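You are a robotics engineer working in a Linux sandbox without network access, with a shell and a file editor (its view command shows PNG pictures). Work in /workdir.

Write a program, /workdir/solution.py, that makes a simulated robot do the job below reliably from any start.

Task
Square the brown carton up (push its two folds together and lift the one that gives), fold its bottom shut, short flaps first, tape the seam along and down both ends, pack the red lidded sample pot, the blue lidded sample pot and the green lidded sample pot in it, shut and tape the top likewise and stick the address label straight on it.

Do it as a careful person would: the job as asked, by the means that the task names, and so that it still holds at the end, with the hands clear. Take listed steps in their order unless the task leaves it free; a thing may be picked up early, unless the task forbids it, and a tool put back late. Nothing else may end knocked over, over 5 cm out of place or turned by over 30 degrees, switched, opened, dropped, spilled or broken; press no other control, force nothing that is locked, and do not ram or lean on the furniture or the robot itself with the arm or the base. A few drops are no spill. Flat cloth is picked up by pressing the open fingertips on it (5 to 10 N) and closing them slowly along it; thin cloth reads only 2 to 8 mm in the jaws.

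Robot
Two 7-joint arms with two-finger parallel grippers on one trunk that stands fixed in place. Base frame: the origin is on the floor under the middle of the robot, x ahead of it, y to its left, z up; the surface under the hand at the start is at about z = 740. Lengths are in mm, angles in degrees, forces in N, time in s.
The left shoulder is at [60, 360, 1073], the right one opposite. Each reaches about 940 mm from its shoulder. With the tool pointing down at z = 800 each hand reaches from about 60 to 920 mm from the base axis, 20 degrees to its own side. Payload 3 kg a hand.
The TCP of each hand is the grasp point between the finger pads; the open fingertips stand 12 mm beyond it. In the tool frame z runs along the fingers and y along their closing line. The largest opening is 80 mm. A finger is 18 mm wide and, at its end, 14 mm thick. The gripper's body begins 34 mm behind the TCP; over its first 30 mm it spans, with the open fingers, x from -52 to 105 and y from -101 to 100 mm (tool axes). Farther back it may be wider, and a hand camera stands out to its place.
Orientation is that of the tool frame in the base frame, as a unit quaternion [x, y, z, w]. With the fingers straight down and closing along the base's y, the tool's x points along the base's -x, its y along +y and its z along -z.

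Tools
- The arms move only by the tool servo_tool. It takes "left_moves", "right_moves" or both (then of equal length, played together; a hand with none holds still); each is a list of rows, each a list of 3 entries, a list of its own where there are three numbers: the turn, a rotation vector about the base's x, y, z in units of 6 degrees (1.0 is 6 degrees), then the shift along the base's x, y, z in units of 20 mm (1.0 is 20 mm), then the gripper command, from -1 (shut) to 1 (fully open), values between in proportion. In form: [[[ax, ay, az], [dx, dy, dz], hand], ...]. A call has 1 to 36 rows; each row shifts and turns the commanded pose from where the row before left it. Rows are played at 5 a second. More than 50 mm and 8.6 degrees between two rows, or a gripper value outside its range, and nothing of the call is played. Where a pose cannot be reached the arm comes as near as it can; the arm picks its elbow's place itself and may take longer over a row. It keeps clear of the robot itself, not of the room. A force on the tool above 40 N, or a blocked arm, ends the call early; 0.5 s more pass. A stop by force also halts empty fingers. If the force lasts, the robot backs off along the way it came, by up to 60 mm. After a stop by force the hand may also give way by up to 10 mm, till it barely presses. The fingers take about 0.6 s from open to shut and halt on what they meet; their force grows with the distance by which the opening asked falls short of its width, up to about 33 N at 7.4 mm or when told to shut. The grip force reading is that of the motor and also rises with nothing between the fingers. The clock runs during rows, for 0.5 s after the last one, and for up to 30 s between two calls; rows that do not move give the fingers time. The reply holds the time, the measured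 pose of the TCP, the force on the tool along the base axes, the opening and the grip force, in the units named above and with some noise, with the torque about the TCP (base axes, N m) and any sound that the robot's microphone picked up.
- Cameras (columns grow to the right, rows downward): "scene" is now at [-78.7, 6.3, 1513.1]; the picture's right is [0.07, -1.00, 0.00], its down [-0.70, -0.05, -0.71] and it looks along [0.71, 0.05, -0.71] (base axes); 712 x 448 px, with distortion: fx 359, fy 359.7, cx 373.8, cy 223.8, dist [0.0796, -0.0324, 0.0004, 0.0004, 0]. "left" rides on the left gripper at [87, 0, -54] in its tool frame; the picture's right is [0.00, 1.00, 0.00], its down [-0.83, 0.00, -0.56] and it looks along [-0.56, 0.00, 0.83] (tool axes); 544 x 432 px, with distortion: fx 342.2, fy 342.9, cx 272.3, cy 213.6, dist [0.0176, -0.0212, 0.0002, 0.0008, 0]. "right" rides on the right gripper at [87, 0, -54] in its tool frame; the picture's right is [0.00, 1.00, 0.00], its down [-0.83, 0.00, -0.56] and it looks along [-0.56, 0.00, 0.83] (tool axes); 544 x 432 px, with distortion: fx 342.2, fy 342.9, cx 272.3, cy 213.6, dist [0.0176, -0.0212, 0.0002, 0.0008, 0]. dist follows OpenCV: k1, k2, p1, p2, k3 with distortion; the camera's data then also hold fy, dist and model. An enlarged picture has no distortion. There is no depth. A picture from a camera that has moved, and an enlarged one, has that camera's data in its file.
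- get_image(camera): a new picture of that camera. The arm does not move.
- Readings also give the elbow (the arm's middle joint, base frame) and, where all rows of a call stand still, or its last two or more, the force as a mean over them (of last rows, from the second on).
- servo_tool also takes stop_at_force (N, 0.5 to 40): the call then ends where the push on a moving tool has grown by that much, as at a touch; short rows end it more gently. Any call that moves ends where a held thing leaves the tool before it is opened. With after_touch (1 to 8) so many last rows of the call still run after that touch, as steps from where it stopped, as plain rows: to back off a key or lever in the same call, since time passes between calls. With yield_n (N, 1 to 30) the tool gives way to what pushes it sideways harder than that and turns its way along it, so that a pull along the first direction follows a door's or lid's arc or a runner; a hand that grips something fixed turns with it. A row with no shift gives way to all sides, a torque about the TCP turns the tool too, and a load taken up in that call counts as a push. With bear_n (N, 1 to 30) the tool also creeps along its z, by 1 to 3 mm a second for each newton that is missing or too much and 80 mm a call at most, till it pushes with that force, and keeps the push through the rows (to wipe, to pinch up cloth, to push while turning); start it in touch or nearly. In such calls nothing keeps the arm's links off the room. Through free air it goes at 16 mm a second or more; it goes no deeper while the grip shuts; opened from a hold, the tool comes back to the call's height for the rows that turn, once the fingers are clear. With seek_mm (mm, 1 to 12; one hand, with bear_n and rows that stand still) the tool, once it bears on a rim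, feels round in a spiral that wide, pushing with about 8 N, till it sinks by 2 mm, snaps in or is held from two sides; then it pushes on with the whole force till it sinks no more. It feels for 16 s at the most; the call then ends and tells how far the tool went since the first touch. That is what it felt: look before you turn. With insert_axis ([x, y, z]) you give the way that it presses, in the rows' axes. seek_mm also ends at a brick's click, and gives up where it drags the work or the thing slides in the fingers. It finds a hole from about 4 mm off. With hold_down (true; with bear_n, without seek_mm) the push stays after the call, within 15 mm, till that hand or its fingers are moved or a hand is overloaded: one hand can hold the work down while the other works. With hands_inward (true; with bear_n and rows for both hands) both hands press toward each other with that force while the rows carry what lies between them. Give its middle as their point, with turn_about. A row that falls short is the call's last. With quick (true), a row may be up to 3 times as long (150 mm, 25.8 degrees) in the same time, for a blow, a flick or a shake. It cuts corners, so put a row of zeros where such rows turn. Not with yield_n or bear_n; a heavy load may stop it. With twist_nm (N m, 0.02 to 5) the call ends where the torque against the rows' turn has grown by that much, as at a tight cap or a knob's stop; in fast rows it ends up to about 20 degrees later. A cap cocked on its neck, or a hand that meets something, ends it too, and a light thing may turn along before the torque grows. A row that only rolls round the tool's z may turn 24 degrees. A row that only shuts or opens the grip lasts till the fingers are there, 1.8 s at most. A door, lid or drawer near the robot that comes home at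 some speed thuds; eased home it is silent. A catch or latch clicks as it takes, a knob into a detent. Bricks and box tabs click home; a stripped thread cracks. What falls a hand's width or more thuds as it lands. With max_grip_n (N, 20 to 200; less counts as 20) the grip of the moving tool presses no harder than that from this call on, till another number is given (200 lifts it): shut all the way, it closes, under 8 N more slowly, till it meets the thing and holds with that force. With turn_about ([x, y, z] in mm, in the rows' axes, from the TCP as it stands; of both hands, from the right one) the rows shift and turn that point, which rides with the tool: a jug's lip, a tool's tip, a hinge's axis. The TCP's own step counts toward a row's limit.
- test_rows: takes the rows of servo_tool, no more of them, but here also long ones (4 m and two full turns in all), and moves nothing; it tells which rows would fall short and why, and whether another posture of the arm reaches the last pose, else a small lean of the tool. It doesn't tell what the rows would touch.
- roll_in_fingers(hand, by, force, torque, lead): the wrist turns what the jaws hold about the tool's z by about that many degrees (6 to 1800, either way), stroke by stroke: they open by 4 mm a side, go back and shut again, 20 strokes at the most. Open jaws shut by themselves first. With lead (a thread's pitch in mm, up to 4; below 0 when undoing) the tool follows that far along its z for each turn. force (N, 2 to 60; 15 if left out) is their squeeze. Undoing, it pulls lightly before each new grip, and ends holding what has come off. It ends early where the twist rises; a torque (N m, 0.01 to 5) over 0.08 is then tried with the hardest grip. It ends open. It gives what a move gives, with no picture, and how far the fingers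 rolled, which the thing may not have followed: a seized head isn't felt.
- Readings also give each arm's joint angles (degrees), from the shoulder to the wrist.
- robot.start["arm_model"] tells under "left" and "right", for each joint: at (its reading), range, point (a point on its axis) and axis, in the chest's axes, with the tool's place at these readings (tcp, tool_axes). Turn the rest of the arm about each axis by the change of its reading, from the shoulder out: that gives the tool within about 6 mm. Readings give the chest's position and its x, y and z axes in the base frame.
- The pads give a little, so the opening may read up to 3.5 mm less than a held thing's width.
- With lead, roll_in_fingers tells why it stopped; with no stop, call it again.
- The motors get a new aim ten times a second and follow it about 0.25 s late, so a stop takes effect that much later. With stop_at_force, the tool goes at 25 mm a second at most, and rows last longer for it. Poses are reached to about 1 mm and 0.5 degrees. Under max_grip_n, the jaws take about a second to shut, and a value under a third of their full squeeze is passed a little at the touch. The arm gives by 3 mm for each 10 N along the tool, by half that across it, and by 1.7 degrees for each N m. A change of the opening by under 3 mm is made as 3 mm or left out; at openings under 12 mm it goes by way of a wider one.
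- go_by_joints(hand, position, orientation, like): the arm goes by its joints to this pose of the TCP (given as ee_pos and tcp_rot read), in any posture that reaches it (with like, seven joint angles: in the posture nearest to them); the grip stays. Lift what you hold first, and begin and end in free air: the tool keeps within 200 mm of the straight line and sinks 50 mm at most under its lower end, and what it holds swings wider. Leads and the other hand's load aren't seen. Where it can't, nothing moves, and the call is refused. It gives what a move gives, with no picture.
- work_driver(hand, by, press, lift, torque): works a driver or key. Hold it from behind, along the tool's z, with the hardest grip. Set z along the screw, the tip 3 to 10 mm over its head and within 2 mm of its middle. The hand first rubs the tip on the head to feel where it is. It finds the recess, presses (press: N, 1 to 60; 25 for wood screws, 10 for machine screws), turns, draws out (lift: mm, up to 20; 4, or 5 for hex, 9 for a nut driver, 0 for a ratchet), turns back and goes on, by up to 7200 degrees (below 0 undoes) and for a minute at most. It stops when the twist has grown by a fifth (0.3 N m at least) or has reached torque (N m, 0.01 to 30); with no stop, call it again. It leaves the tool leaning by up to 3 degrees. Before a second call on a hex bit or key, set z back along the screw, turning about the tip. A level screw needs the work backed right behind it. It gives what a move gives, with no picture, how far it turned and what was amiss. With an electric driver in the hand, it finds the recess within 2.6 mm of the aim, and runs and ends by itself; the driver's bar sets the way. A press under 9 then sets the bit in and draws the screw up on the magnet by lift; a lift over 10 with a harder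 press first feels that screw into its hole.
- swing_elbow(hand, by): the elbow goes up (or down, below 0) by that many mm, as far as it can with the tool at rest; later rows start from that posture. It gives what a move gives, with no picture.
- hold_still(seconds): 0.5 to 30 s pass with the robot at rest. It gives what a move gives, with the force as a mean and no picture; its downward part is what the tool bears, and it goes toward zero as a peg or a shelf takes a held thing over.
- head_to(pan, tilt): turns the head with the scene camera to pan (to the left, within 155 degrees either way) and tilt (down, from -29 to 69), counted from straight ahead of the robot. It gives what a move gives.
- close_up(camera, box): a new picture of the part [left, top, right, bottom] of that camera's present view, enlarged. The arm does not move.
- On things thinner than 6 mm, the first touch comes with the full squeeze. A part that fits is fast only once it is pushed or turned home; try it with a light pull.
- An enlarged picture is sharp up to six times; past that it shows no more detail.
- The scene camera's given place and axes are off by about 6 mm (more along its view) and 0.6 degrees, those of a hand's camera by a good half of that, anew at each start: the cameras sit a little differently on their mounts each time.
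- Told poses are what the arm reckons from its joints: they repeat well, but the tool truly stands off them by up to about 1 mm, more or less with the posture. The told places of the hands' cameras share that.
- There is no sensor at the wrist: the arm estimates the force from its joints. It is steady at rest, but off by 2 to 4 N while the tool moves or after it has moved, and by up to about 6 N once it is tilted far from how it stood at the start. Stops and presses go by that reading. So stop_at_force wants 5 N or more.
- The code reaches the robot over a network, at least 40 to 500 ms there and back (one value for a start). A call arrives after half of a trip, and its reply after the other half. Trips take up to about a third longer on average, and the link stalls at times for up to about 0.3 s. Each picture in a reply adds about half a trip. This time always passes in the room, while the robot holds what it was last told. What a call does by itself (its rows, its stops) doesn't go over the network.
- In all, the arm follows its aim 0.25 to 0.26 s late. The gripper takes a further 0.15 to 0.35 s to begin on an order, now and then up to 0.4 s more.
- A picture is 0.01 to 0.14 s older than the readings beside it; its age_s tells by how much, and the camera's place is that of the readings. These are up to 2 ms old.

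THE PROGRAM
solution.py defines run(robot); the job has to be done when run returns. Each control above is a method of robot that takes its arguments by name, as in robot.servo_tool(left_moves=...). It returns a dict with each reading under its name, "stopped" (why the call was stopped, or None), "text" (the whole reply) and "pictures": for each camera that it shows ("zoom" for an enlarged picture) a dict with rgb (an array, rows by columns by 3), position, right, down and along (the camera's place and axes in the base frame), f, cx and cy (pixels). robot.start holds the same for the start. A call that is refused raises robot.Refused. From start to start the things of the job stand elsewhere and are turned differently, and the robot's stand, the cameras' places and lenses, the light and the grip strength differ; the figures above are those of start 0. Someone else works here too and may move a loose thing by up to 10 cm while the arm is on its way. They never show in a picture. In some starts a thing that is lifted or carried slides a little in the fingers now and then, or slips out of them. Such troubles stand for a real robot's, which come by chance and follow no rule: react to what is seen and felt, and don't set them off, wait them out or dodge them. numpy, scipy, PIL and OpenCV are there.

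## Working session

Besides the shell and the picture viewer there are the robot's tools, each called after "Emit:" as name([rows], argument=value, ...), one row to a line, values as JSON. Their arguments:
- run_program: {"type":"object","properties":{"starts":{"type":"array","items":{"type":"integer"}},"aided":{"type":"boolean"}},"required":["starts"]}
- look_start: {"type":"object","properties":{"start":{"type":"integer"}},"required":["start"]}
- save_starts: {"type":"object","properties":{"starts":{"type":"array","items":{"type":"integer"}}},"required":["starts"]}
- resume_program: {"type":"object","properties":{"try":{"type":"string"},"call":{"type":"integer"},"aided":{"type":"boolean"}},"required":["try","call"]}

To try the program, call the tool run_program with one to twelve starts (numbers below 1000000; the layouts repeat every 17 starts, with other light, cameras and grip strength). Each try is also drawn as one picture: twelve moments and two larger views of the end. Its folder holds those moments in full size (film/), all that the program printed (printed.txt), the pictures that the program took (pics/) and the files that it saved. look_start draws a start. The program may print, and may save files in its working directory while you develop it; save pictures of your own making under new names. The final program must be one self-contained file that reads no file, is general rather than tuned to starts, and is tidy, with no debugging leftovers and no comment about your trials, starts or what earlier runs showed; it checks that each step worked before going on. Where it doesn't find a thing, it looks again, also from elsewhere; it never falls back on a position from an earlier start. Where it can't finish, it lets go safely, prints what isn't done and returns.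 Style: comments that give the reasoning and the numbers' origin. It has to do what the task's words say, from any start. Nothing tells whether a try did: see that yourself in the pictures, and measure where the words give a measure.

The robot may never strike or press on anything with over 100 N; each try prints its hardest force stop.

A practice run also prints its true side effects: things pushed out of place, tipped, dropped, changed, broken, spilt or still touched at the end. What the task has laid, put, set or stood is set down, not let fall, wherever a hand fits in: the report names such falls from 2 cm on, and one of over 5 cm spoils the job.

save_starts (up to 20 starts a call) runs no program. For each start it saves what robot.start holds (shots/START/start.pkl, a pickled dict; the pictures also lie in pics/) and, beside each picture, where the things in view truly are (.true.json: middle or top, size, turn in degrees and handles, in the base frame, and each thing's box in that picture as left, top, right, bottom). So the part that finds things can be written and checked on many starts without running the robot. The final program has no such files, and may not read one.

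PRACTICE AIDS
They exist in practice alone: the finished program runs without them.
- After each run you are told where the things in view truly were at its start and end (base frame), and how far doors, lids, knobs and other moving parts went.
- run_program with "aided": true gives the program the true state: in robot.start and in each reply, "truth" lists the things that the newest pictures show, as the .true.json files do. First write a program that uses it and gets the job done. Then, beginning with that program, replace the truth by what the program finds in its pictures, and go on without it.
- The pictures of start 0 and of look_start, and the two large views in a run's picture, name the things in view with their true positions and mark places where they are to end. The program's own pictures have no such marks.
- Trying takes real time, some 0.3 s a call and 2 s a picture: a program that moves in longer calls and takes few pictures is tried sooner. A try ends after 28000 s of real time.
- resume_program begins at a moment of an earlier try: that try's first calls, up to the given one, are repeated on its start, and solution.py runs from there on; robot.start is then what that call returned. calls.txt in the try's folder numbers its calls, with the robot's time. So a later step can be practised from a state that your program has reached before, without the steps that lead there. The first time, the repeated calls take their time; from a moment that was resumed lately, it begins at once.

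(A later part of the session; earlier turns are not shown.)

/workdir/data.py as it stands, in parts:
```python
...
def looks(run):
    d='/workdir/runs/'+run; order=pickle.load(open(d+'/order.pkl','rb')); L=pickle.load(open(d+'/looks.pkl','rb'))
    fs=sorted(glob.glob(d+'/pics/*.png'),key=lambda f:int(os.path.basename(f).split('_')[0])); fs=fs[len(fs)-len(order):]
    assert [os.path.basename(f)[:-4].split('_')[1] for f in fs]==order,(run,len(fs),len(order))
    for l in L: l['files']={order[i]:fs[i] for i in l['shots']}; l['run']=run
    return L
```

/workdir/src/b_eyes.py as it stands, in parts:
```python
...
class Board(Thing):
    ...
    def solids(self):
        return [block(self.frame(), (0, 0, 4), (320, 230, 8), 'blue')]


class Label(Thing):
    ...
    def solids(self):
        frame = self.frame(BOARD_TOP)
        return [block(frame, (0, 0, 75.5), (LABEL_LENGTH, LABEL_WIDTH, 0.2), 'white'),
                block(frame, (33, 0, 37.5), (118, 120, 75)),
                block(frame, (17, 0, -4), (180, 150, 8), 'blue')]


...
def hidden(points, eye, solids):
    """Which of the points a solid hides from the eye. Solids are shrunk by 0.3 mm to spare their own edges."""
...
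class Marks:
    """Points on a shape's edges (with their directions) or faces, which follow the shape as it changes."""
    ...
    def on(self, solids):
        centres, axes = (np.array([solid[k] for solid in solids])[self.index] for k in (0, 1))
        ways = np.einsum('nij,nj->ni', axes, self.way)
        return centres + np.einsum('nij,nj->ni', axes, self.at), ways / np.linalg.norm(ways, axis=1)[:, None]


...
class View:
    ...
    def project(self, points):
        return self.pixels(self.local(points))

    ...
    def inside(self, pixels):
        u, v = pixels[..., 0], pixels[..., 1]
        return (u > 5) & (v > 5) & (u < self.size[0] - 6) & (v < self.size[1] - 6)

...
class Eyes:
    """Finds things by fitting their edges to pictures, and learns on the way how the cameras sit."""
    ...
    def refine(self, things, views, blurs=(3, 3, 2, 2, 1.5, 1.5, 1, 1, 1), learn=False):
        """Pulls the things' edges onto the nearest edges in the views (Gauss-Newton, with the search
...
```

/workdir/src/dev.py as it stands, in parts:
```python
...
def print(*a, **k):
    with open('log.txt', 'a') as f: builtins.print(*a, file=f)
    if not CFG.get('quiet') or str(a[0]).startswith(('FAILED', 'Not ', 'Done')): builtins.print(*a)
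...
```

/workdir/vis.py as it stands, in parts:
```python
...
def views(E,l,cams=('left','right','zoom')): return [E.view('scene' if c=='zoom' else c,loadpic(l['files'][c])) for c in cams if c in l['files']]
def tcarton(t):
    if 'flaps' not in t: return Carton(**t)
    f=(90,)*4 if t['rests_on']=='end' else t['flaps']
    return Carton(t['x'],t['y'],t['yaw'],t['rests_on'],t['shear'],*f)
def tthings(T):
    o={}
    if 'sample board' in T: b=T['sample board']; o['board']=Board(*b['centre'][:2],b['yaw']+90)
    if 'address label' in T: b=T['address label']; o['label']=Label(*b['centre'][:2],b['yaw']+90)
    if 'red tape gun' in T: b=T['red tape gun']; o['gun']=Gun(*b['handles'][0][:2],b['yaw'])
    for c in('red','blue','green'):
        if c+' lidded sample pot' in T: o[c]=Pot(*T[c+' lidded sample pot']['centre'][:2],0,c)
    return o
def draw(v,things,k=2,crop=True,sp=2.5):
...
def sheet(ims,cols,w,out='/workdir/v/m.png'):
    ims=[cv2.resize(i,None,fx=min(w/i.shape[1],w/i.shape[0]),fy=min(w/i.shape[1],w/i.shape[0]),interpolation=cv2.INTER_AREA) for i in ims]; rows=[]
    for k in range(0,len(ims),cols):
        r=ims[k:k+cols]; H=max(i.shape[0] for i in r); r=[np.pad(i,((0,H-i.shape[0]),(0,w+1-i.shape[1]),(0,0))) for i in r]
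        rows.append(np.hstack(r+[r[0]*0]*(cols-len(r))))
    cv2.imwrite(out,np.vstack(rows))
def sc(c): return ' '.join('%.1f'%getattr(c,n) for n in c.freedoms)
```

```bash
cd /workdir; cat src/dev.py; cat mk; cat data.py vis.py t1.py; cat lg; nproc; free -g
```

```text
# ======================= development harness =======================
import pickle, os, json, traceback, time as _time
np.set_printoptions(precision=1, suppress=True, linewidth=200)
CFG = json.load(open('/workdir/cfg.json'))
import builtins
def print(*a, **k):
    with open('log.txt', 'a') as f: builtins.print(*a, file=f)
    if not CFG.get('quiet') or str(a[0]).startswith(('FAILED', 'Not ', 'Done')): builtins.print(*a)
ORDER = []
class Proxy:
    def __init__(s, robot, n):
        s.r, s.n, s.start, s.T, s.shots, s.Refused = robot, n, robot.start, {}, [], robot.Refused
    def __getattr__(s, name):
        if name.startswith('__'): raise AttributeError(name)
        f = getattr(s.r, name)
        def call(**k):
            n = int(CFG.get('trace', 0)); keys = [a for a in k if a.endswith('_moves')]
            if not n or name != 'servo_tool': return call1(**k)
            line = [x.lineno for x in traceback.extract_stack() if x.name not in ('move', 'both', 'call', 'nudge', 'roll')][-1]
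            if not CFG.get('l0', 0) <= line <= CFG.get('l1', 1e9): return call1(**k)
            for i in range(0, len(k[keys[0]]), n):
                r = call1(**{a: (v[i:i + n] if a in keys else v) for a, v in k.items()})
                ang = ''
                if CFG.get('pics'):
                    s.T = {}; s.close_up(camera='scene', box=[280, 130, 520, 280])
                    ang = ' '.join('%s=%.0f' % (''.join(w[0] for w in a.split()), x['now']) for a, x in sorted(s.T.items()) if 'now' in x and (abs(x['now']) > 2.5) and a != 'back wall') + ' ' + str([s.T.get('brown carton', {}).get(a) for a in ('centre', 'yaw', 'tilt')])
                print('    @%d.%d' % (line, i + n), *['%s%s F%s' % (h[0], np.round(r[h + '_ee_pos']).astype(int), np.round(r[h + '_force']).astype(int)) for h in SIDE], ang)
                if r['stopped'] or 'short by' in r['text']: break
            return r
        def call1(**k):
            r = f(**k); s.n += 1
            if r.get('stopped'): print('   STOP', s.n, r['stopped'][:110])
            if 'short by' in r['text']: print('   SHORT', s.n, [l[-120:] for l in r['text'].split('\n') if 'short by' in l], r['left_joint angles'], r['right_joint angles'])
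            if r.get('truth'):
                t = r['truth']; t = t['things'] if isinstance(t, dict) else t
                s.T.update({x['name'].replace('brown carton ', ''): x for x in t})
            for cam in r.get('pictures') or {}: s.shots.append(len(ORDER)); ORDER.append(cam); pickle.dump(ORDER, open('order.pkl', 'wb'))
            if 'left_force' in r:
                for h in SIDE: s.fmax[h] = max(s.fmax[h], np.linalg.norm(r[h + '_force']))
            return r
        return call
def true_carton(T, guess):
    c = T['brown carton']
    if guess.rests_on == 'side':
        w = T.get('left wall') or T.get('right wall')
        yaw = c['yaw']
        if 'left wall' in T and 'right wall' in T:
            d = vec(*T['right wall']['centre']) - T['left wall']['centre']; yaw = np.degrees(np.arctan2(d[1], d[0]))
        return Carton('side', c['centre'][0], c['centre'][1], yaw, w['now'] if w else 180 - T['back wall']['now'])
    def pairs(a, b):
        out = [(vec(*T[a + ' %s flap' % e]['pivot']), vec(*T[b + ' %s flap' % e]['pivot'])) for e in ('top', 'bottom') if a + ' %s flap' % e in T and b + ' %s flap' % e in T]
        wa = 'brown carton' if a == 'front' else a + ' wall'
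        if wa in T and b + ' wall' in T: out.append((vec(*T[wa]['centre']), vec(*T[b + ' wall']['centre'])))
        return np.array(out).reshape(-1, 2, 3)
    L, W = pairs('left', 'right'), pairs('front', 'back')
    if guess.rests_on == 'end':
        m = (vec(*c['centre']) + T['back wall']['centre']) / 2 if 'back wall' in T else (vec(*T['left wall']['centre']) + T['right wall']['centre']) / 2
        ax = [T[k]['axis'] for k in T if k.startswith(('left ', 'right ')) and 'flap' in k][0]
        return Carton('end', m[0], m[1], nearest(np.degrees(np.arctan2(ax[1], ax[0])) - 90, 0, 180))
    m = np.concatenate([L, W]).mean((0, 1))
    ang = lambda d: np.degrees(np.arctan2(d[1], d[0]))
    yaw = nearest(ang((L[:, 1] - L[:, 0]).mean(0)), guess.yaw, 180)
    shear = nearest(ang((W[:, 1] - W[:, 0]).mean(0)) - yaw, 90, 180) if len(W) else 90.
    fl = list(guess.flaps); R = rot(Z, yaw)
    for k, t in T.items():
        if 'flap' in k and t['pivot'][2] > 830:
            d = R.T @ (vec(*t['pivot']) - m)
            fl[(0 if d[0] > 0 else 1) if abs(d[0]) > abs(d[1]) else (2 if d[1] > 0 else 3)] = t['now']
    return Carton(guess.rests_on, m[0], m[1], yaw, shear, tuple(fl))
def show(c): return '%s (%.1f %.1f) yaw %.1f sh %.1f fl %s' % (c.rests_on, c.x, c.y, c.yaw, c.shear, np.round(c.flaps))
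LOOKS = []
class TruthEyes(Eyes):
    def grab(s, kind, hands, target=None, size=230, **extra):
        r = s.robot; r.T = {}; r.shots = []
        for h in hands: r.get_image(camera=h)
        if target is not None:
            pic = r.get_image(camera='scene')['pictures']['scene']
            d = target - pic['position']; z = d @ pic['along']
            c = vec(pic['cx'] + pic['f'] * (d @ pic['right']) / z, pic['cy'] + pic['f'] * (d @ pic['down']) / z); w = size * pic['f'] / z
            r.close_up(camera='scene', box=[int(c[0] - w), int(c[1] - w * .75), int(c[0] + w), int(c[1] + w * .75)])
        LOOKS.append(dict(kind=kind, stage=STAGE[0], read={k: v for k, v in JOB[0].arms.read.items() if k not in ('pictures', 'truth', 'arm_model')}, shots=r.shots, T=r.T, **extra)); pickle.dump(LOOKS, open('looks.pkl', 'wb'))
        return r.T
    def overview(s):
        T = s.grab('overview', tuple(SIDE), vec(690, 0, 760), 480)
        l, b, g = T['address label'], T['sample board'], T['red tape gun']
        edge = b['centre'][1] + 115 / cosd(b['yaw'] + 90) + (570 - b['centre'][0]) * np.tan(np.radians(b['yaw'] + 90))
        return true_carton(T, Carton('side', 0, 0, 0)), vec(*l['centre'][:2], l['yaw'] + 90), edge, s._pots(T), vec(*g['handles'][0][:2], g['yaw'])
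    def _pots(s, T): return {c: vec(*T[c + ' lidded sample pot']['centre'][:2]) for c in POT_SLOTS if c + ' lidded sample pot' in T}
    def collect(s, hands, target): s.grab('collect', hands)
    def carton(s, guess, hands, target):
        T = s.grab('carton', hands, target, guess=guess.__dict__); c = true_carton(T, guess); LOOKS[-1]['true'] = c.__dict__; pickle.dump(LOOKS, open('looks.pkl', 'wb'))
        print('   carton', show(c), 'tilt', T['brown carton']['tilt']); return c
    def gun(s, guess):
        g = s.grab('gun', ('right',))['red tape gun']; d = vec(*g['centre']) - g['handles'][0]
        return vec(*g['handles'][0][:2], g['yaw'])
    def snap(s, kind, hands): s.grab(kind, hands)
    def label(s, guess):
        l = s.grab('label', ('left',))['address label']; return vec(*l['centre'][:2], l['yaw'] + 90)
    def pots(s): return s._pots(s.grab('pots', (), vec(680, -200, 770)))
    def pot(s, colour, guess): return s._pots(s.grab('pot', ('right',), colour=colour))[colour]
STAGE = ['']; JOB = [None]
def log_roller(job, frame, roller, point):
    a = job.arms; r = frame.R.T @ (a.place('right') + a.attitude('right') @ DOWN.T @ roller - frame.origin) - vec(0, 0, CARD / 2)
    print('   roll', point, r, 'F', frame.R.T @ a.force('right'), 'g', a.gap('right'), 'L', a.force('left'), a.sounds, np.round(a.read['right_joint angles']).astype(int) if CFG.get('joints') else ''); a.sounds = []
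Job.log_roller = log_roller
def run(robot):
    st = pickle.load(open(CFG['state'], 'rb')) if CFG.get('state') else None
    p = Proxy(robot, st['n'] if st else 0); p.fmax = {h: 0 for h in SIDE}
    if st and 'left_ee_pos' not in p.start: p.start = st['read']
    job = JOB[0] = Job(p)
    if CFG.get('truth'): job.eyes = TruthEyes(p)
    if st:
        job.arms.aim = {h: Pose(*v) for h, v in st['aim'].items()}
        job.__dict__.update(st['job']); job.carton = Carton(**job.carton); job.eyes.__dict__.update(st['eyes'])
    for i, (name, step) in enumerate(job.plan()):
        if st and i < st['i']: continue
        if i >= CFG.get('stop', 99): break
        if i:
            d = {k: v for k, v in job.__dict__.items() if k not in ('arms', 'eyes')}; d['carton'] = job.carton.__dict__
            pickle.dump(dict(i=i, n=p.n, job=d, aim={h: tuple(v) for h, v in job.arms.aim.items()}, read={k: v for k, v in job.arms.read.items() if k not in ('pictures', 'truth')},
                             eyes={k: v for k, v in job.eyes.__dict__.items() if k != 'robot'}), open('state%02d.pkl' % i, 'wb'))
        STAGE[0] = name; p.fmax = {h: 0 for h in SIDE}
        print('%d %s [call %d t%.0f]' % (i, name, p.n, job.arms.read.get('time', 0)))
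        try: step()
        except Exception as e:
            print('FAILED', i, traceback.format_exc(limit=-3)[-700:] if not isinstance(e, Failed) else (e, [f.lineno for f in traceback.extract_tb(e.__traceback__)][1:]))
            p.get_image(camera='scene'); p.close_up(camera='scene', box=[280, 110, 520, 290]); return
        print('   fmax %.0f %.0f' % tuple(p.fmax.values()), job.arms.sounds or ''); job.arms.sounds = []
#!/bin/bash
# mk [truth] [stop=N] [from RUN STAGE] | final
cd /workdir
python3 - "$@" <<'P'
import sys,json,glob,pickle
a=sys.argv[1:]; cfg={}
src=''.join(open('src/'+f).read() for f in ('a_base.py','b_eyes.py','c_job.py'))
if 'final' not in a: src+=open('src/dev.py').read()
for i,x in enumerate(a):
    if x in('truth','joints','quiet'): cfg[x]=1
    if '=' in x: k,v=x.split('='); cfg[k]=float(v)
    if x=='from':
        r=(a[i+1]+':*').split(':'); d=glob.glob('runs/%03d_start%s'%(int(r[0]),r[1]))[0]; cfg['state']='/workdir/%s/state%02d.pkl'%(d,int(a[i+2]))
        print('resume',d[5:],'call',pickle.load(open(cfg['state'],'rb'))['n'])
json.dump(cfg,open('cfg.json','w')); open('solution.py','w').write(src); compile(src,'s','exec')
P
import pickle,glob,os,json,cv2,numpy as np
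def loadpic(f):
    p={k:(np.array(v) if isinstance(v,list) else v) for k,v in json.load(open(f[:-4]+'.json')).items()}
    p['rgb']=cv2.imread(f)[...,::-1].copy(); p['file']=f; return p
def looks(run):
    d='/workdir/runs/'+run; order=pickle.load(open(d+'/order.pkl','rb')); L=pickle.load(open(d+'/looks.pkl','rb'))
    fs=sorted(glob.glob(d+'/pics/*.png'),key=lambda f:int(os.path.basename(f).split('_')[0])); fs=fs[len(fs)-len(order):]
    assert [os.path.basename(f)[:-4].split('_')[1] for f in fs]==order,(run,len(fs),len(order))
    for l in L: l['files']={order[i]:fs[i] for i in l['shots']}; l['run']=run
    return L
from data import *
exec(open('/workdir/src/a_base.py').read()+open('/workdir/src/b_eyes.py').read())
np.set_printoptions(precision=1, suppress=True, linewidth=200)
def views(E,l,cams=('left','right','zoom')): return [E.view('scene' if c=='zoom' else c,loadpic(l['files'][c])) for c in cams if c in l['files']]
def tcarton(t):
    if 'flaps' not in t: return Carton(**t)
    f=(90,)*4 if t['rests_on']=='end' else t['flaps']
    return Carton(t['x'],t['y'],t['yaw'],t['rests_on'],t['shear'],*f)
def tthings(T):
    o={}
    if 'sample board' in T: b=T['sample board']; o['board']=Board(*b['centre'][:2],b['yaw']+90)
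    if 'address label' in T: b=T['address label']; o['label']=Label(*b['centre'][:2],b['yaw']+90)
    if 'red tape gun' in T: b=T['red tape gun']; o['gun']=Gun(*b['handles'][0][:2],b['yaw'])
    for c in('red','blue','green'):
        if c+' lidded sample pot' in T: o[c]=Pot(*T[c+' lidded sample pot']['centre'][:2],0,c)
    return o
def draw(v,things,k=2,crop=True,sp=2.5):
    im=cv2.resize(v.rgb[...,::-1],None,fx=k,fy=k,interpolation=cv2.INTER_CUBIC); al=[]
    S=sum([t.solids() for t in things],[])
    for t in things:
        s=t.solids(); p,w=Marks(s,sp).on(s); p=p[~hidden(p,v.eye,S)]; px=v.project(p); px=px[v.inside(px)]; al.append(px)
        for u in (px+.5)*k-.5: cv2.circle(im,(int(u[0]*8),int(u[1]*8)),5,(255,0,255),-1,cv2.LINE_AA,3)
    al=np.concatenate(al)
    if crop and len(al): a=np.maximum(al.min(0)-12,0).astype(int)*k; b=(al.max(0)+12).astype(int)*k; im=im[a[1]:b[1],a[0]:b[0]]
    return im
def sheet(ims,cols,w,out='/workdir/v/m.png'):
    ims=[cv2.resize(i,None,fx=min(w/i.shape[1],w/i.shape[0]),fy=min(w/i.shape[1],w/i.shape[0]),interpolation=cv2.INTER_AREA) for i in ims]; rows=[]
    for k in range(0,len(ims),cols):
        r=ims[k:k+cols]; H=max(i.shape[0] for i in r); r=[np.pad(i,((0,H-i.shape[0]),(0,w+1-i.shape[1]),(0,0))) for i in r]
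        rows.append(np.hstack(r+[r[0]*0]*(cols-len(r))))
    cv2.imwrite(out,np.vstack(rows))
def sc(c): return ' '.join('%.1f'%getattr(c,n) for n in c.freedoms)
from vis import *
import time
L=looks('056_start1'); E=Eyes(None)
V=sum([views(E,l) for l in L[:5]],[]); th=tthings(L[0]['T']); c=tcarton(L[4]['true'])
t=time.time(); out,q=E.refine([c,*th.values()],V,(5,5,4,4,3,3,2,2,1.5,1.5,1,1,1),learn=True); print(time.time()-t,q,E.mounts,[v.grain for v in V[:3]])
for a,b in zip([c,*th.values()],out): print(sc(a),'|',sc(b))
sheet([draw(V[i],out,3) for i in (3,4)],2,950)
for l in L[5:]:
    if l['kind']=='carton':
        c=tcarton(l['true']); V=views(E,l); o,q=E.refine([c],V,learn=True); print(l['stage'][:15],sc(c),'|',np.array([getattr(o[0],n)-getattr(c,n) for n in c.freedoms]),q*100)
print(E.mounts*[1,1,1,10,10,10])
#!/bin/bash
# lg run_start from_stage [n lines]
awk -v s="$2" '$1==s && $0 !~ /^ / {p=1} p' /workdir/runs/$1/log.txt | grep -v "   park" | sed 's/ tilt 90//; s/  */ /g' | cut -c1-${4:-200} | head -${3:-12}
2
               total        used        free      shared  buff/cache   available
Mem:               3           0           3           0           0           3
Swap:              0           0           0
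```

```bash
cd /workdir; ls shots/0 shots/0/pics; python3 - <<'E'
import cv2,numpy as np,glob
ims=[cv2.imread(glob.glob('shots/%d/pics/*scene.png'%i)[0]) for i in range(17)]
ims=[cv2.resize(i,None,fx=.68,fy=.68,interpolation=cv2.INTER_AREA) for i in ims[:16]]
cv2.imwrite('v/m.png',np.vstack([np.hstack(ims[i:i+4]) for i in range(0,16,4)]))
E
```

```text
shots/0:
pics
start.pkl

shots/0/pics:
000_left.json
000_left.png
000_left.true.json
000_right.json
000_right.png
000_right.true.json
000_scene.json
000_scene.png
000_scene.true.json
```

View /workdir/v/m.png

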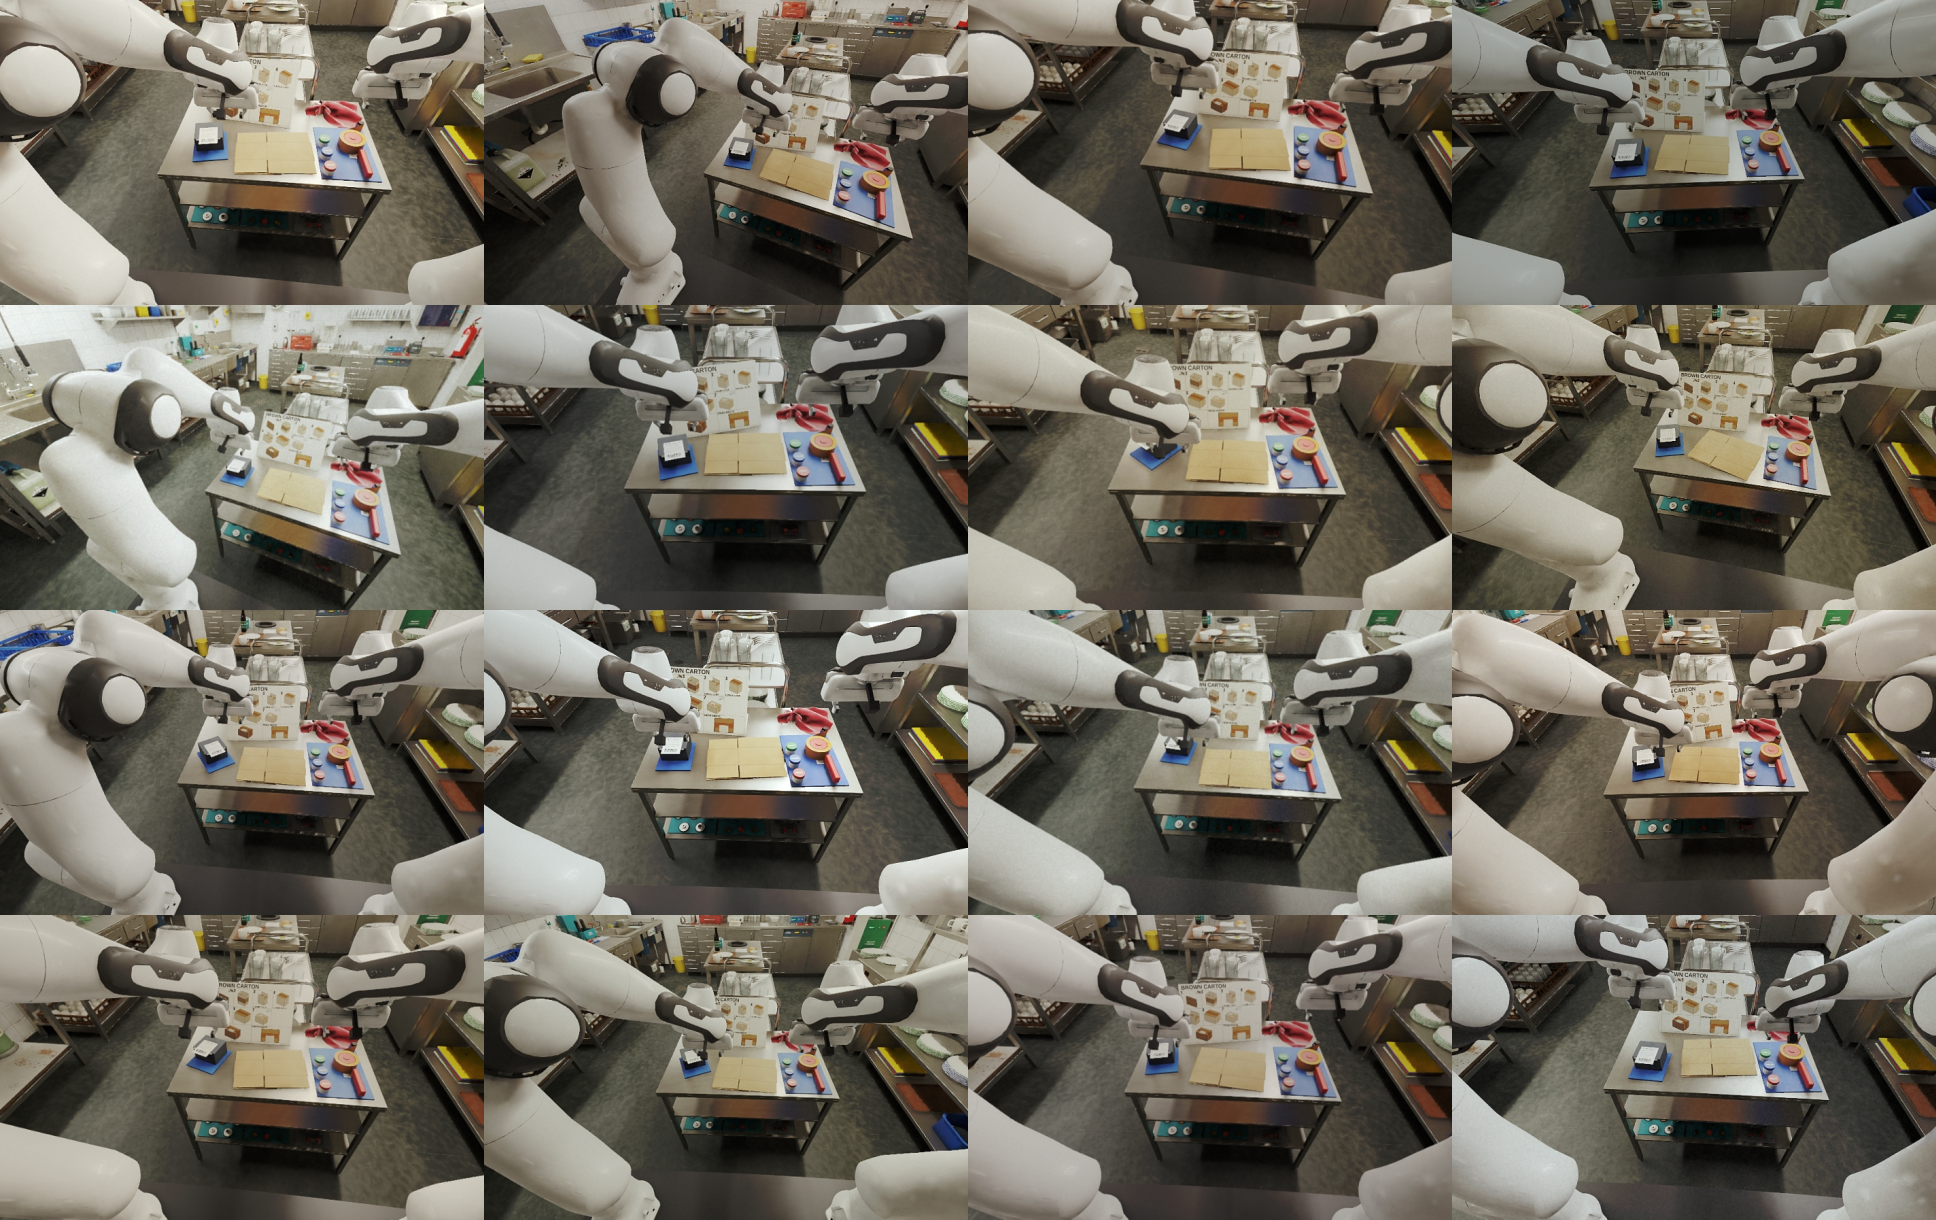

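```bash
cd /workdir; cat > t2.py <<'E'
from vis import *
L=looks('056_start3')
ims=[]
for l in L[:5]:
    for c,f in l['files'].items():
        if c!='scene': ims.append(cv2.imread(f))
sheet(ims,4,480)
print([(l['kind'],l['stage'][:12],list(l['files'])) for l in L])
import json
for i in range(17):
    T=json.load(open('shots/%d/pics/000_scene.true.json'%i)); T=T['things'] if isinstance(T,dict) else T
    T={t['name']:t for t in T}
    th=tthings(T); c=T['brown carton']
    print(i,'carton',c['centre'][:2],c['yaw'],*['%s %s'%(k,sc(v)) for k,v in th.items()])
E
python3 t2.py
```

```text
[('overview', 'find the thi', ['left', 'right', 'scene', 'zoom']), ('collect', 'find the thi', ['left', 'right']), ('collect', 'find the thi', ['left', 'right']), ('collect', 'find the thi', ['left', 'right']), ('carton', 'find the thi', ['left', 'right', 'scene', 'zoom']), ('carton', 'slide the ca', ['left', 'right', 'scene', 'zoom']), ('carton', 'square the c', ['left', 'right', 'scene', 'zoom']), ('carton', 'set the fold', ['left', 'right', 'scene', 'zoom']), ('carton', 'stand the ca', ['left', 'right', 'scene', 'zoom']), ('carton', 'fold the sho', ['left', 'right', 'scene', 'zoom']), ('carton', 'turn the car', ['left', 'right', 'scene', 'zoom']), ('carton', 'fold the lon', ['right', 'scene', 'zoom']), ('gun', 'tape the bot', ['right']), ('gun', 'tape the bot', ['right']), ('gun gripped', 'tape the bot', ['right']), ('gun lifted', 'tape the bot', ['right']), ('gun above', 'tape the bot', ['right']), ('gun back', 'tape the bot', ['right']), ('carton', 'tape the bot', ['left', 'right', 'scene', 'zoom']), ('carton', 'turn the car', ['left', 'right', 'scene', 'zoom']), ('carton', 'turn the car', ['left', 'right', 'scene', 'zoom']), ('carton', 'open the top', ['left', 'right', 'scene', 'zoom']),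 ('pots', 'pack the pot', ['scene', 'zoom']), ('pot', 'pack the pot', ['right']), ('pot', 'pack the pot', ['right']), ('pot held', 'pack the pot', ['right']), ('pots', 'pack the pot', ['scene', 'zoom']), ('pot', 'pack the pot', ['right']), ('pot', 'pack the pot', ['right']), ('pot held', 'pack the pot', ['right']), ('pots', 'pack the pot', ['scene', 'zoom']), ('pot', 'pack the pot', ['right']), ('pot', 'pack the pot', ['right']), ('pot held', 'pack the pot', ['right']), ('carton', 'pack the pot', ['left', 'right', 'scene', 'zoom']), ('carton', 'fold the sho', ['left', 'right', 'scene', 'zoom']), ('carton', 'fold the lon', ['right', 'scene', 'zoom']), ('gun', 'tape the top', ['right']), ('gun', 'tape the top', ['right']), ('gun gripped', 'tape the top', ['right']), ('gun lifted', 'tape the top', ['right']), ('gun above', 'tape the top', ['right']), ('gun back', 'tape the top', ['right']), ('carton', 'tape the top', ['left', 'right', 'scene', 'zoom']), ('label', 'stick the la', ['left']), ('label', 'stick the la', ['left']), ('label near', 'stick the la', ['left']), ('label held', 'stick the la', ['left', 'right']), ('carton', 'stick the la', ['left', 'right', 'scene', 'zoom']), ('carton', 'push the car', ['left', 'right', 'scene', 'zoom'])]
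0 carton [676.0, 52.0] -86.0 board 708.0 -322.0 1.0 label 678.0 265.0 11.0 gun 608.0 -381.0 1.0 red 581.0 -239.0 blue 661.0 -238.0 green 741.0 -236.0
1 carton [714.0, 65.0] -94.0 board 709.0 -311.0 -6.0 label 689.0 310.0 7.0 gun 603.0 -358.0 -6.0 red 594.0 -214.0 blue 673.0 -222.0 green 752.0 -230.0
2 carton [674.0, 77.0] -83.0 board 703.0 -308.0 -3.0 label 712.0 337.0 -11.0 gun 599.0 -359.0 -3.0 red 582.0 -216.0 blue 662.0 -220.0 green 741.0 -224.0
3 carton [703.0, 80.0] -97.0 board 698.0 -334.0 0.0 label 633.0 302.0 3.0 gun 597.0 -390.0 0.0 red 573.0 -248.0 blue 653.0 -249.0 green 733.0 -249.0
4 carton [710.0, 177.0] -90.0 board 704.0 -214.0 1.0 label 690.0 437.0 1.0 gun 604.0 -273.0 1.0 red 577.0 -132.0 blue 657.0 -130.0 green 737.0 -129.0
5 carton [716.0, 56.0] -89.0 board 702.0 -315.0 2.0 label 649.0 270.0 17.0 gun 604.0 -376.0 2.0 red 574.0 -235.0 blue 653.0 -232.0 green 733.0 -229.0
6 carton [690.0, 52.0] -93.0 board 704.0 -322.0 3.0 label 723.0 316.0 -38.0 gun 607.0 -385.0 3.0 red 574.0 -245.0 blue 654.0 -240.0 green 734.0 -236.0
7 carton [726.0, 122.0] -110.0 board 708.0 -263.0 -6.0 label 698.0 365.0 18.0 gun 603.0 -311.0 -5.0 red 592.0 -167.0 blue 672.0 -175.0 green 751.0 -182.0
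8 carton [674.0, 63.0] -93.0 board 707.0 -316.0 -1.0 label 691.0 291.0 35.0 gun 606.0 -372.0 -1.0 red 583.0 -229.0 blue 663.0 -230.0 green 743.0 -231.0
9 carton [698.0, 63.0] -86.0 board 704.0 -299.0 4.0 label 684.0 302.0 2.0 gun 607.0 -362.0 4.0 red 574.0 -222.0 blue 653.0 -217.0 green 733.0 -212.0
10 carton [675.0, 57.0] -92.0 board 708.0 -302.0 -2.0 label 757.0 294.0 -7.0 gun 605.0 -355.0 -2.0 red 587.0 -212.0 blue 667.0 -215.0 green 746.0 -218.0
11 carton [705.0, 62.0] -96.0 board 709.0 -308.0 -3.0 label 675.0 279.0 12.0 gun 606.0 -359.0 -3.0 red 589.0 -216.0 blue 669.0 -221.0 green 749.0 -225.0
12 carton [693.0, 78.0] -85.0 board 708.0 -308.0 2.0 label 728.0 318.0 -21.0 gun 608.0 -368.0 2.0 red 580.0 -227.0 blue 660.0 -224.0 green 739.0 -222.0
13 carton [675.0, 62.0] -95.0 label 715.0 286.0 24.0 red 572.0 -240.0 blue 652.0 -238.0 green 732.0 -237.0
14 carton [697.0, 70.0] -97.0 board 697.0 -339.0 0.0 label 706.0 328.0 10.0 gun 596.0 -395.0 0.0 red 572.0 -253.0 blue 652.0 -253.0 green 732.0 -254.0
15 carton [735.0, 50.0] -86.0 board 706.0 -324.0 5.0 label 646.0 283.0 -4.0 gun 611.0 -389.0 5.0 red 574.0 -250.0 blue 654.0 -243.0 green 733.0 -236.0
16 carton [692.0, 73.0] -87.0 board 700.0 -325.0 0.0 label 684.0 306.0 -10.0 gun 600.0 -383.0 0.0 red 574.0 -241.0 blue 654.0 -241.0 green 734.0 -240.0
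```

View /workdir/v/m.png

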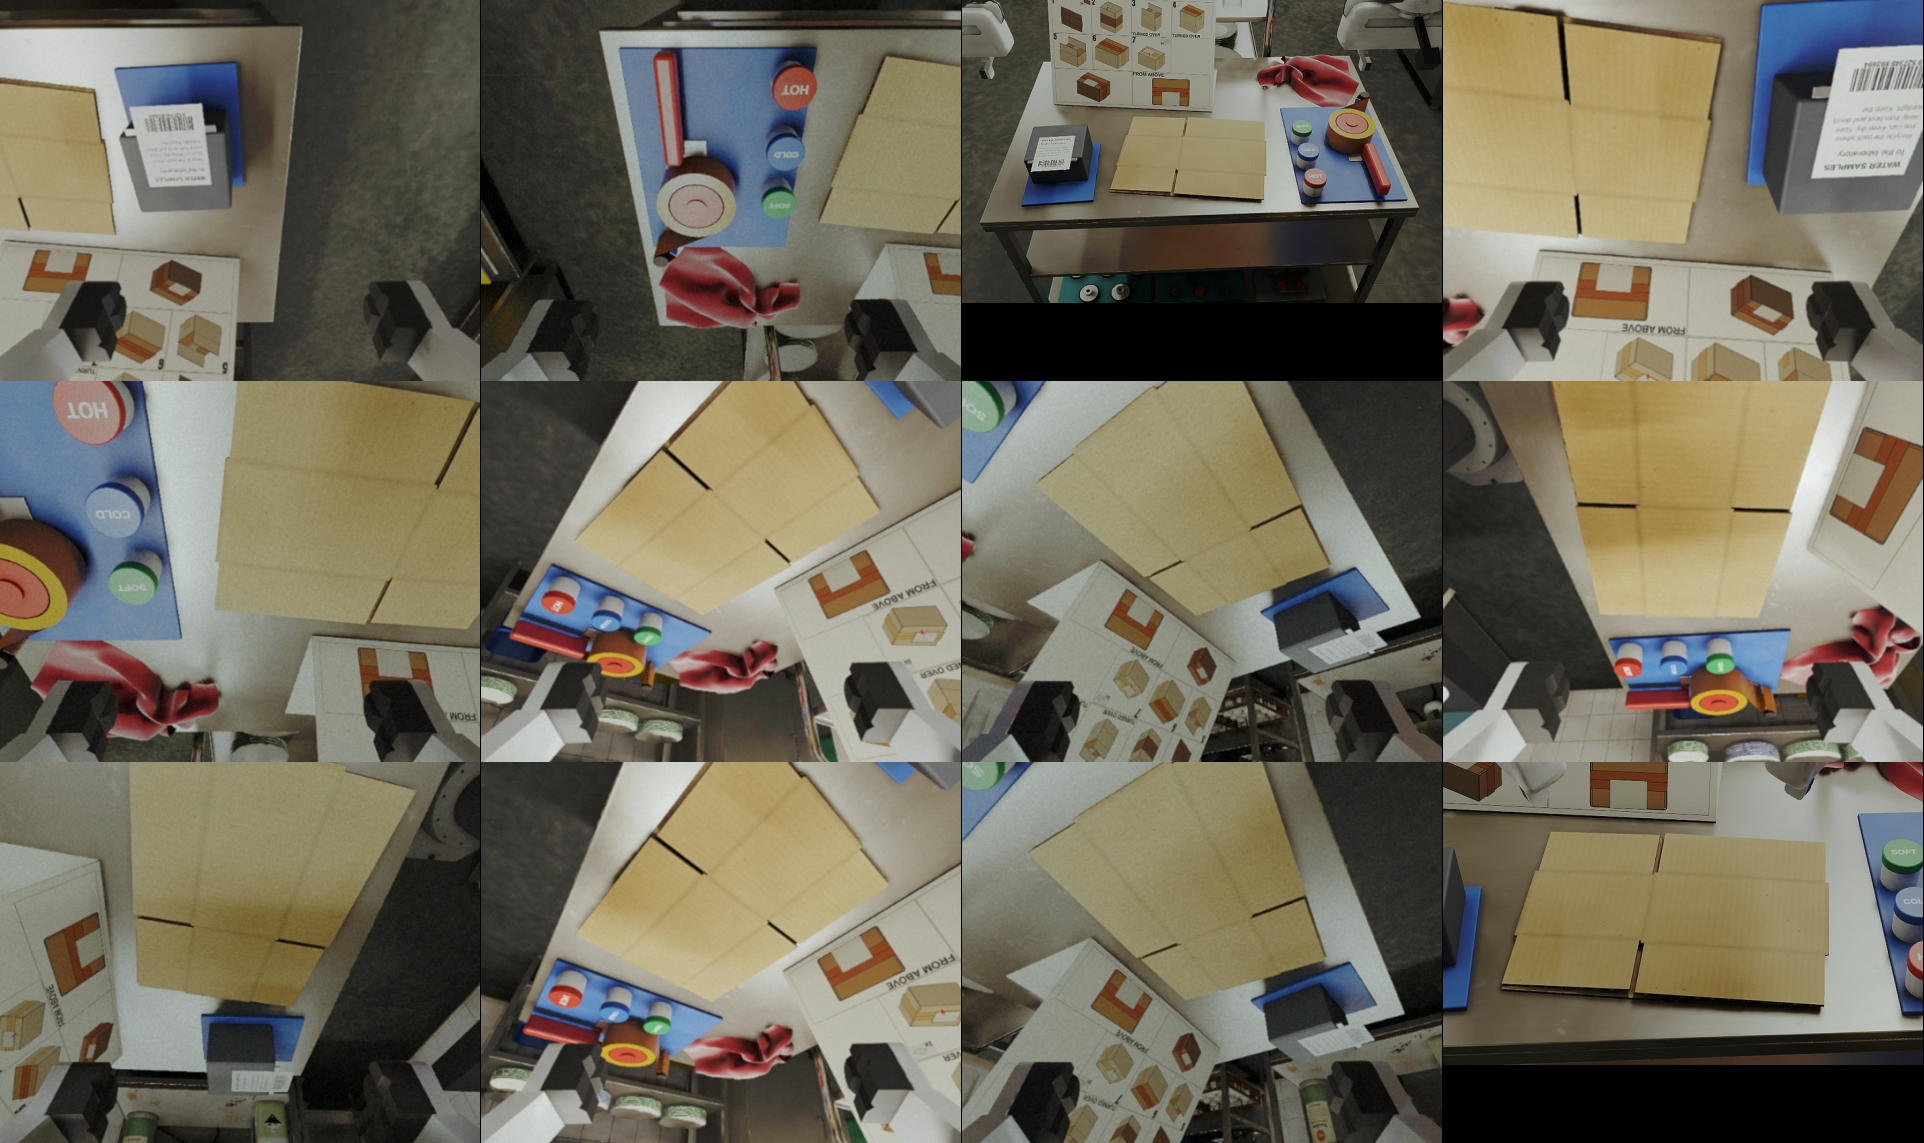

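```bash
cd /workdir; cat > t3.py <<'E'
from vis import *
RUNS=['056_start1','056_start3','056_start6','057_start4','057_start5','056_start2','057_start7','057_start8','057_start9']
st={}
for r in RUNS:
    L=looks(r); E=Eyes(None)
    th=tthings(L[0]['T']); c=tcarton(L[4]['true']); th['carton']=c
    S=sum([t.solids() for t in th.values()],[])
    for l in L[:5]:
        for v in views(E,l):
            for k,t in th.items():
                s=t.solids(); m=Marks(s,10,True); p,_=m.on(s)
                for col in set(x.colour for x in s)-{None}:
                    q=p[np.array([s[i].colour==col for i in m.index])]
                    q=q[~hidden(q,v.eye,S)]; px=v.project(q); px=px[v.inside(px)&((px[:,1]<310)|(v.camera=='scene'))].astype(int)
                    if len(px)<8: continue
                    lab=np.median(v.lab[px[:,1],px[:,0]],0)
                    st.setdefault((k,col),[]).append([lab[0],np.hypot(*lab[1:]),np.degrees(np.arctan2(lab[2],lab[1]))%360])
for k,a in st.items(): a=np.array(a); print(k,len(a),'L',np.percentile(a[:,0],[0,5,50,95,100]),'C',np.percentile(a[:,1],[0,5,50,95,100]),'h',np.percentile(a[:,2],[0,5,50,95,100]))
L=looks('056_start3'); E=Eyes(None); V=sum([views(E,l) for l in L[:5]],[]); th=tthings(L[0]['T']); c=tcarton(L[4]['true'])
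out,q=E.refine([c,*th.values()],V,(5,5,4,4,3,3,2,2,1.5,1.5,1,1,1),learn=True)
ims=[]
for l in L:
    if l['kind'] in('gun','label') and l['stage']!='tape the top': ims+=[draw(v,[tthings(l['T'])[l['kind']]],2) for v in views(E,l)]
ims+=[draw(V[i],[th['gun']],4) for i in (1,5)]+[draw(V[i],[th['label']],4) for i in (0,6)]
sheet(ims,4,480)
print([l['T']['red tape gun'] for l in L if l['kind']=='gun'][0],L[0]['T'].keys(),L[0]['T']['address label'])
E
python3 t3.py
```

```text
('label', 'white') 38 L [38.7 61.  76.6 89.5 91.4] C [2.2 2.5 4.3 6.6 7.8] h [ 75.7  89.9 111.2 155.4 169.6]
('label', 'blue') 77 L [24.4 31.2 41.2 55.2 59. ] C [ 3.3 13.4 26.8 36.3 39.1] h [ 73.2 224.3 275.  280.8 344.6]
('carton', 'brown') 108 L [52.3 56.4 69.1 79.  81.9] C [17.3 20.5 25.6 31.5 36. ] h [ 84.7  86.5  92.2  99.7 101.4]
('board', 'blue') 81 L [38.9 46.8 60.8 72.2 76.9] C [ 7.9  9.8 16.4 21.8 25.1] h [245.2 255.5 267.6 275.1 275.7]
('gun', 'red') 43 L [14.1 21.6 32.  62.2 74. ] C [ 4.   7.4 30.2 42.2 42.9] h [ 1.8 18.7 27.6 41.  64.1]
('red', 'red') 53 L [38.8 46.  61.6 80.7 83.1] C [ 4.   7.  18.3 47.8 55.3] h [ 18.2  27.   41.2  55.3 308.8]
('blue', 'blue') 60 L [45.4 53.2 65.8 80.9 86. ] C [ 3.5  4.7 15.3 24.9 26.8] h [242.4 249.  262.5 272.  282.8]
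('green', 'green') 74 L [54.  61.1 71.5 82.8 88.4] C [ 6.6 11.4 21.4 37.3 42.3] h [127.8 132.5 142.5 152.8 235.9]
{'name': 'red tape gun', 'centre': [691.0, -373.0, 777.0], 'size': [307.0, 125.0, 58.0], 'yaw': 0.0, 'tilt': 0, 'foot_top_z': [748.0, 806.0], 'handles': [[597.0, -390.0, 777.0]]} dict_keys(['brown carton', 'red lidded sample pot', 'inside', 'blue lidded sample pot', 'green lidded sample pot', 'address label', 'label feeder', 'red tape gun', 'label board', 'sample board', 'right bottom flap', 'left bottom flap', 'right wall', 'back bottom flap', 'back wall', 'front bottom flap', 'left wall', 'right top flap']) {'name': 'address label', 'centre': [633.0, 302.0, 823.0], 'size': [76.0, 100.0, 0.0], 'yaw': -87.0, 'tilt': 0, 'foot_top_z': [822.0, 824.0]}
```

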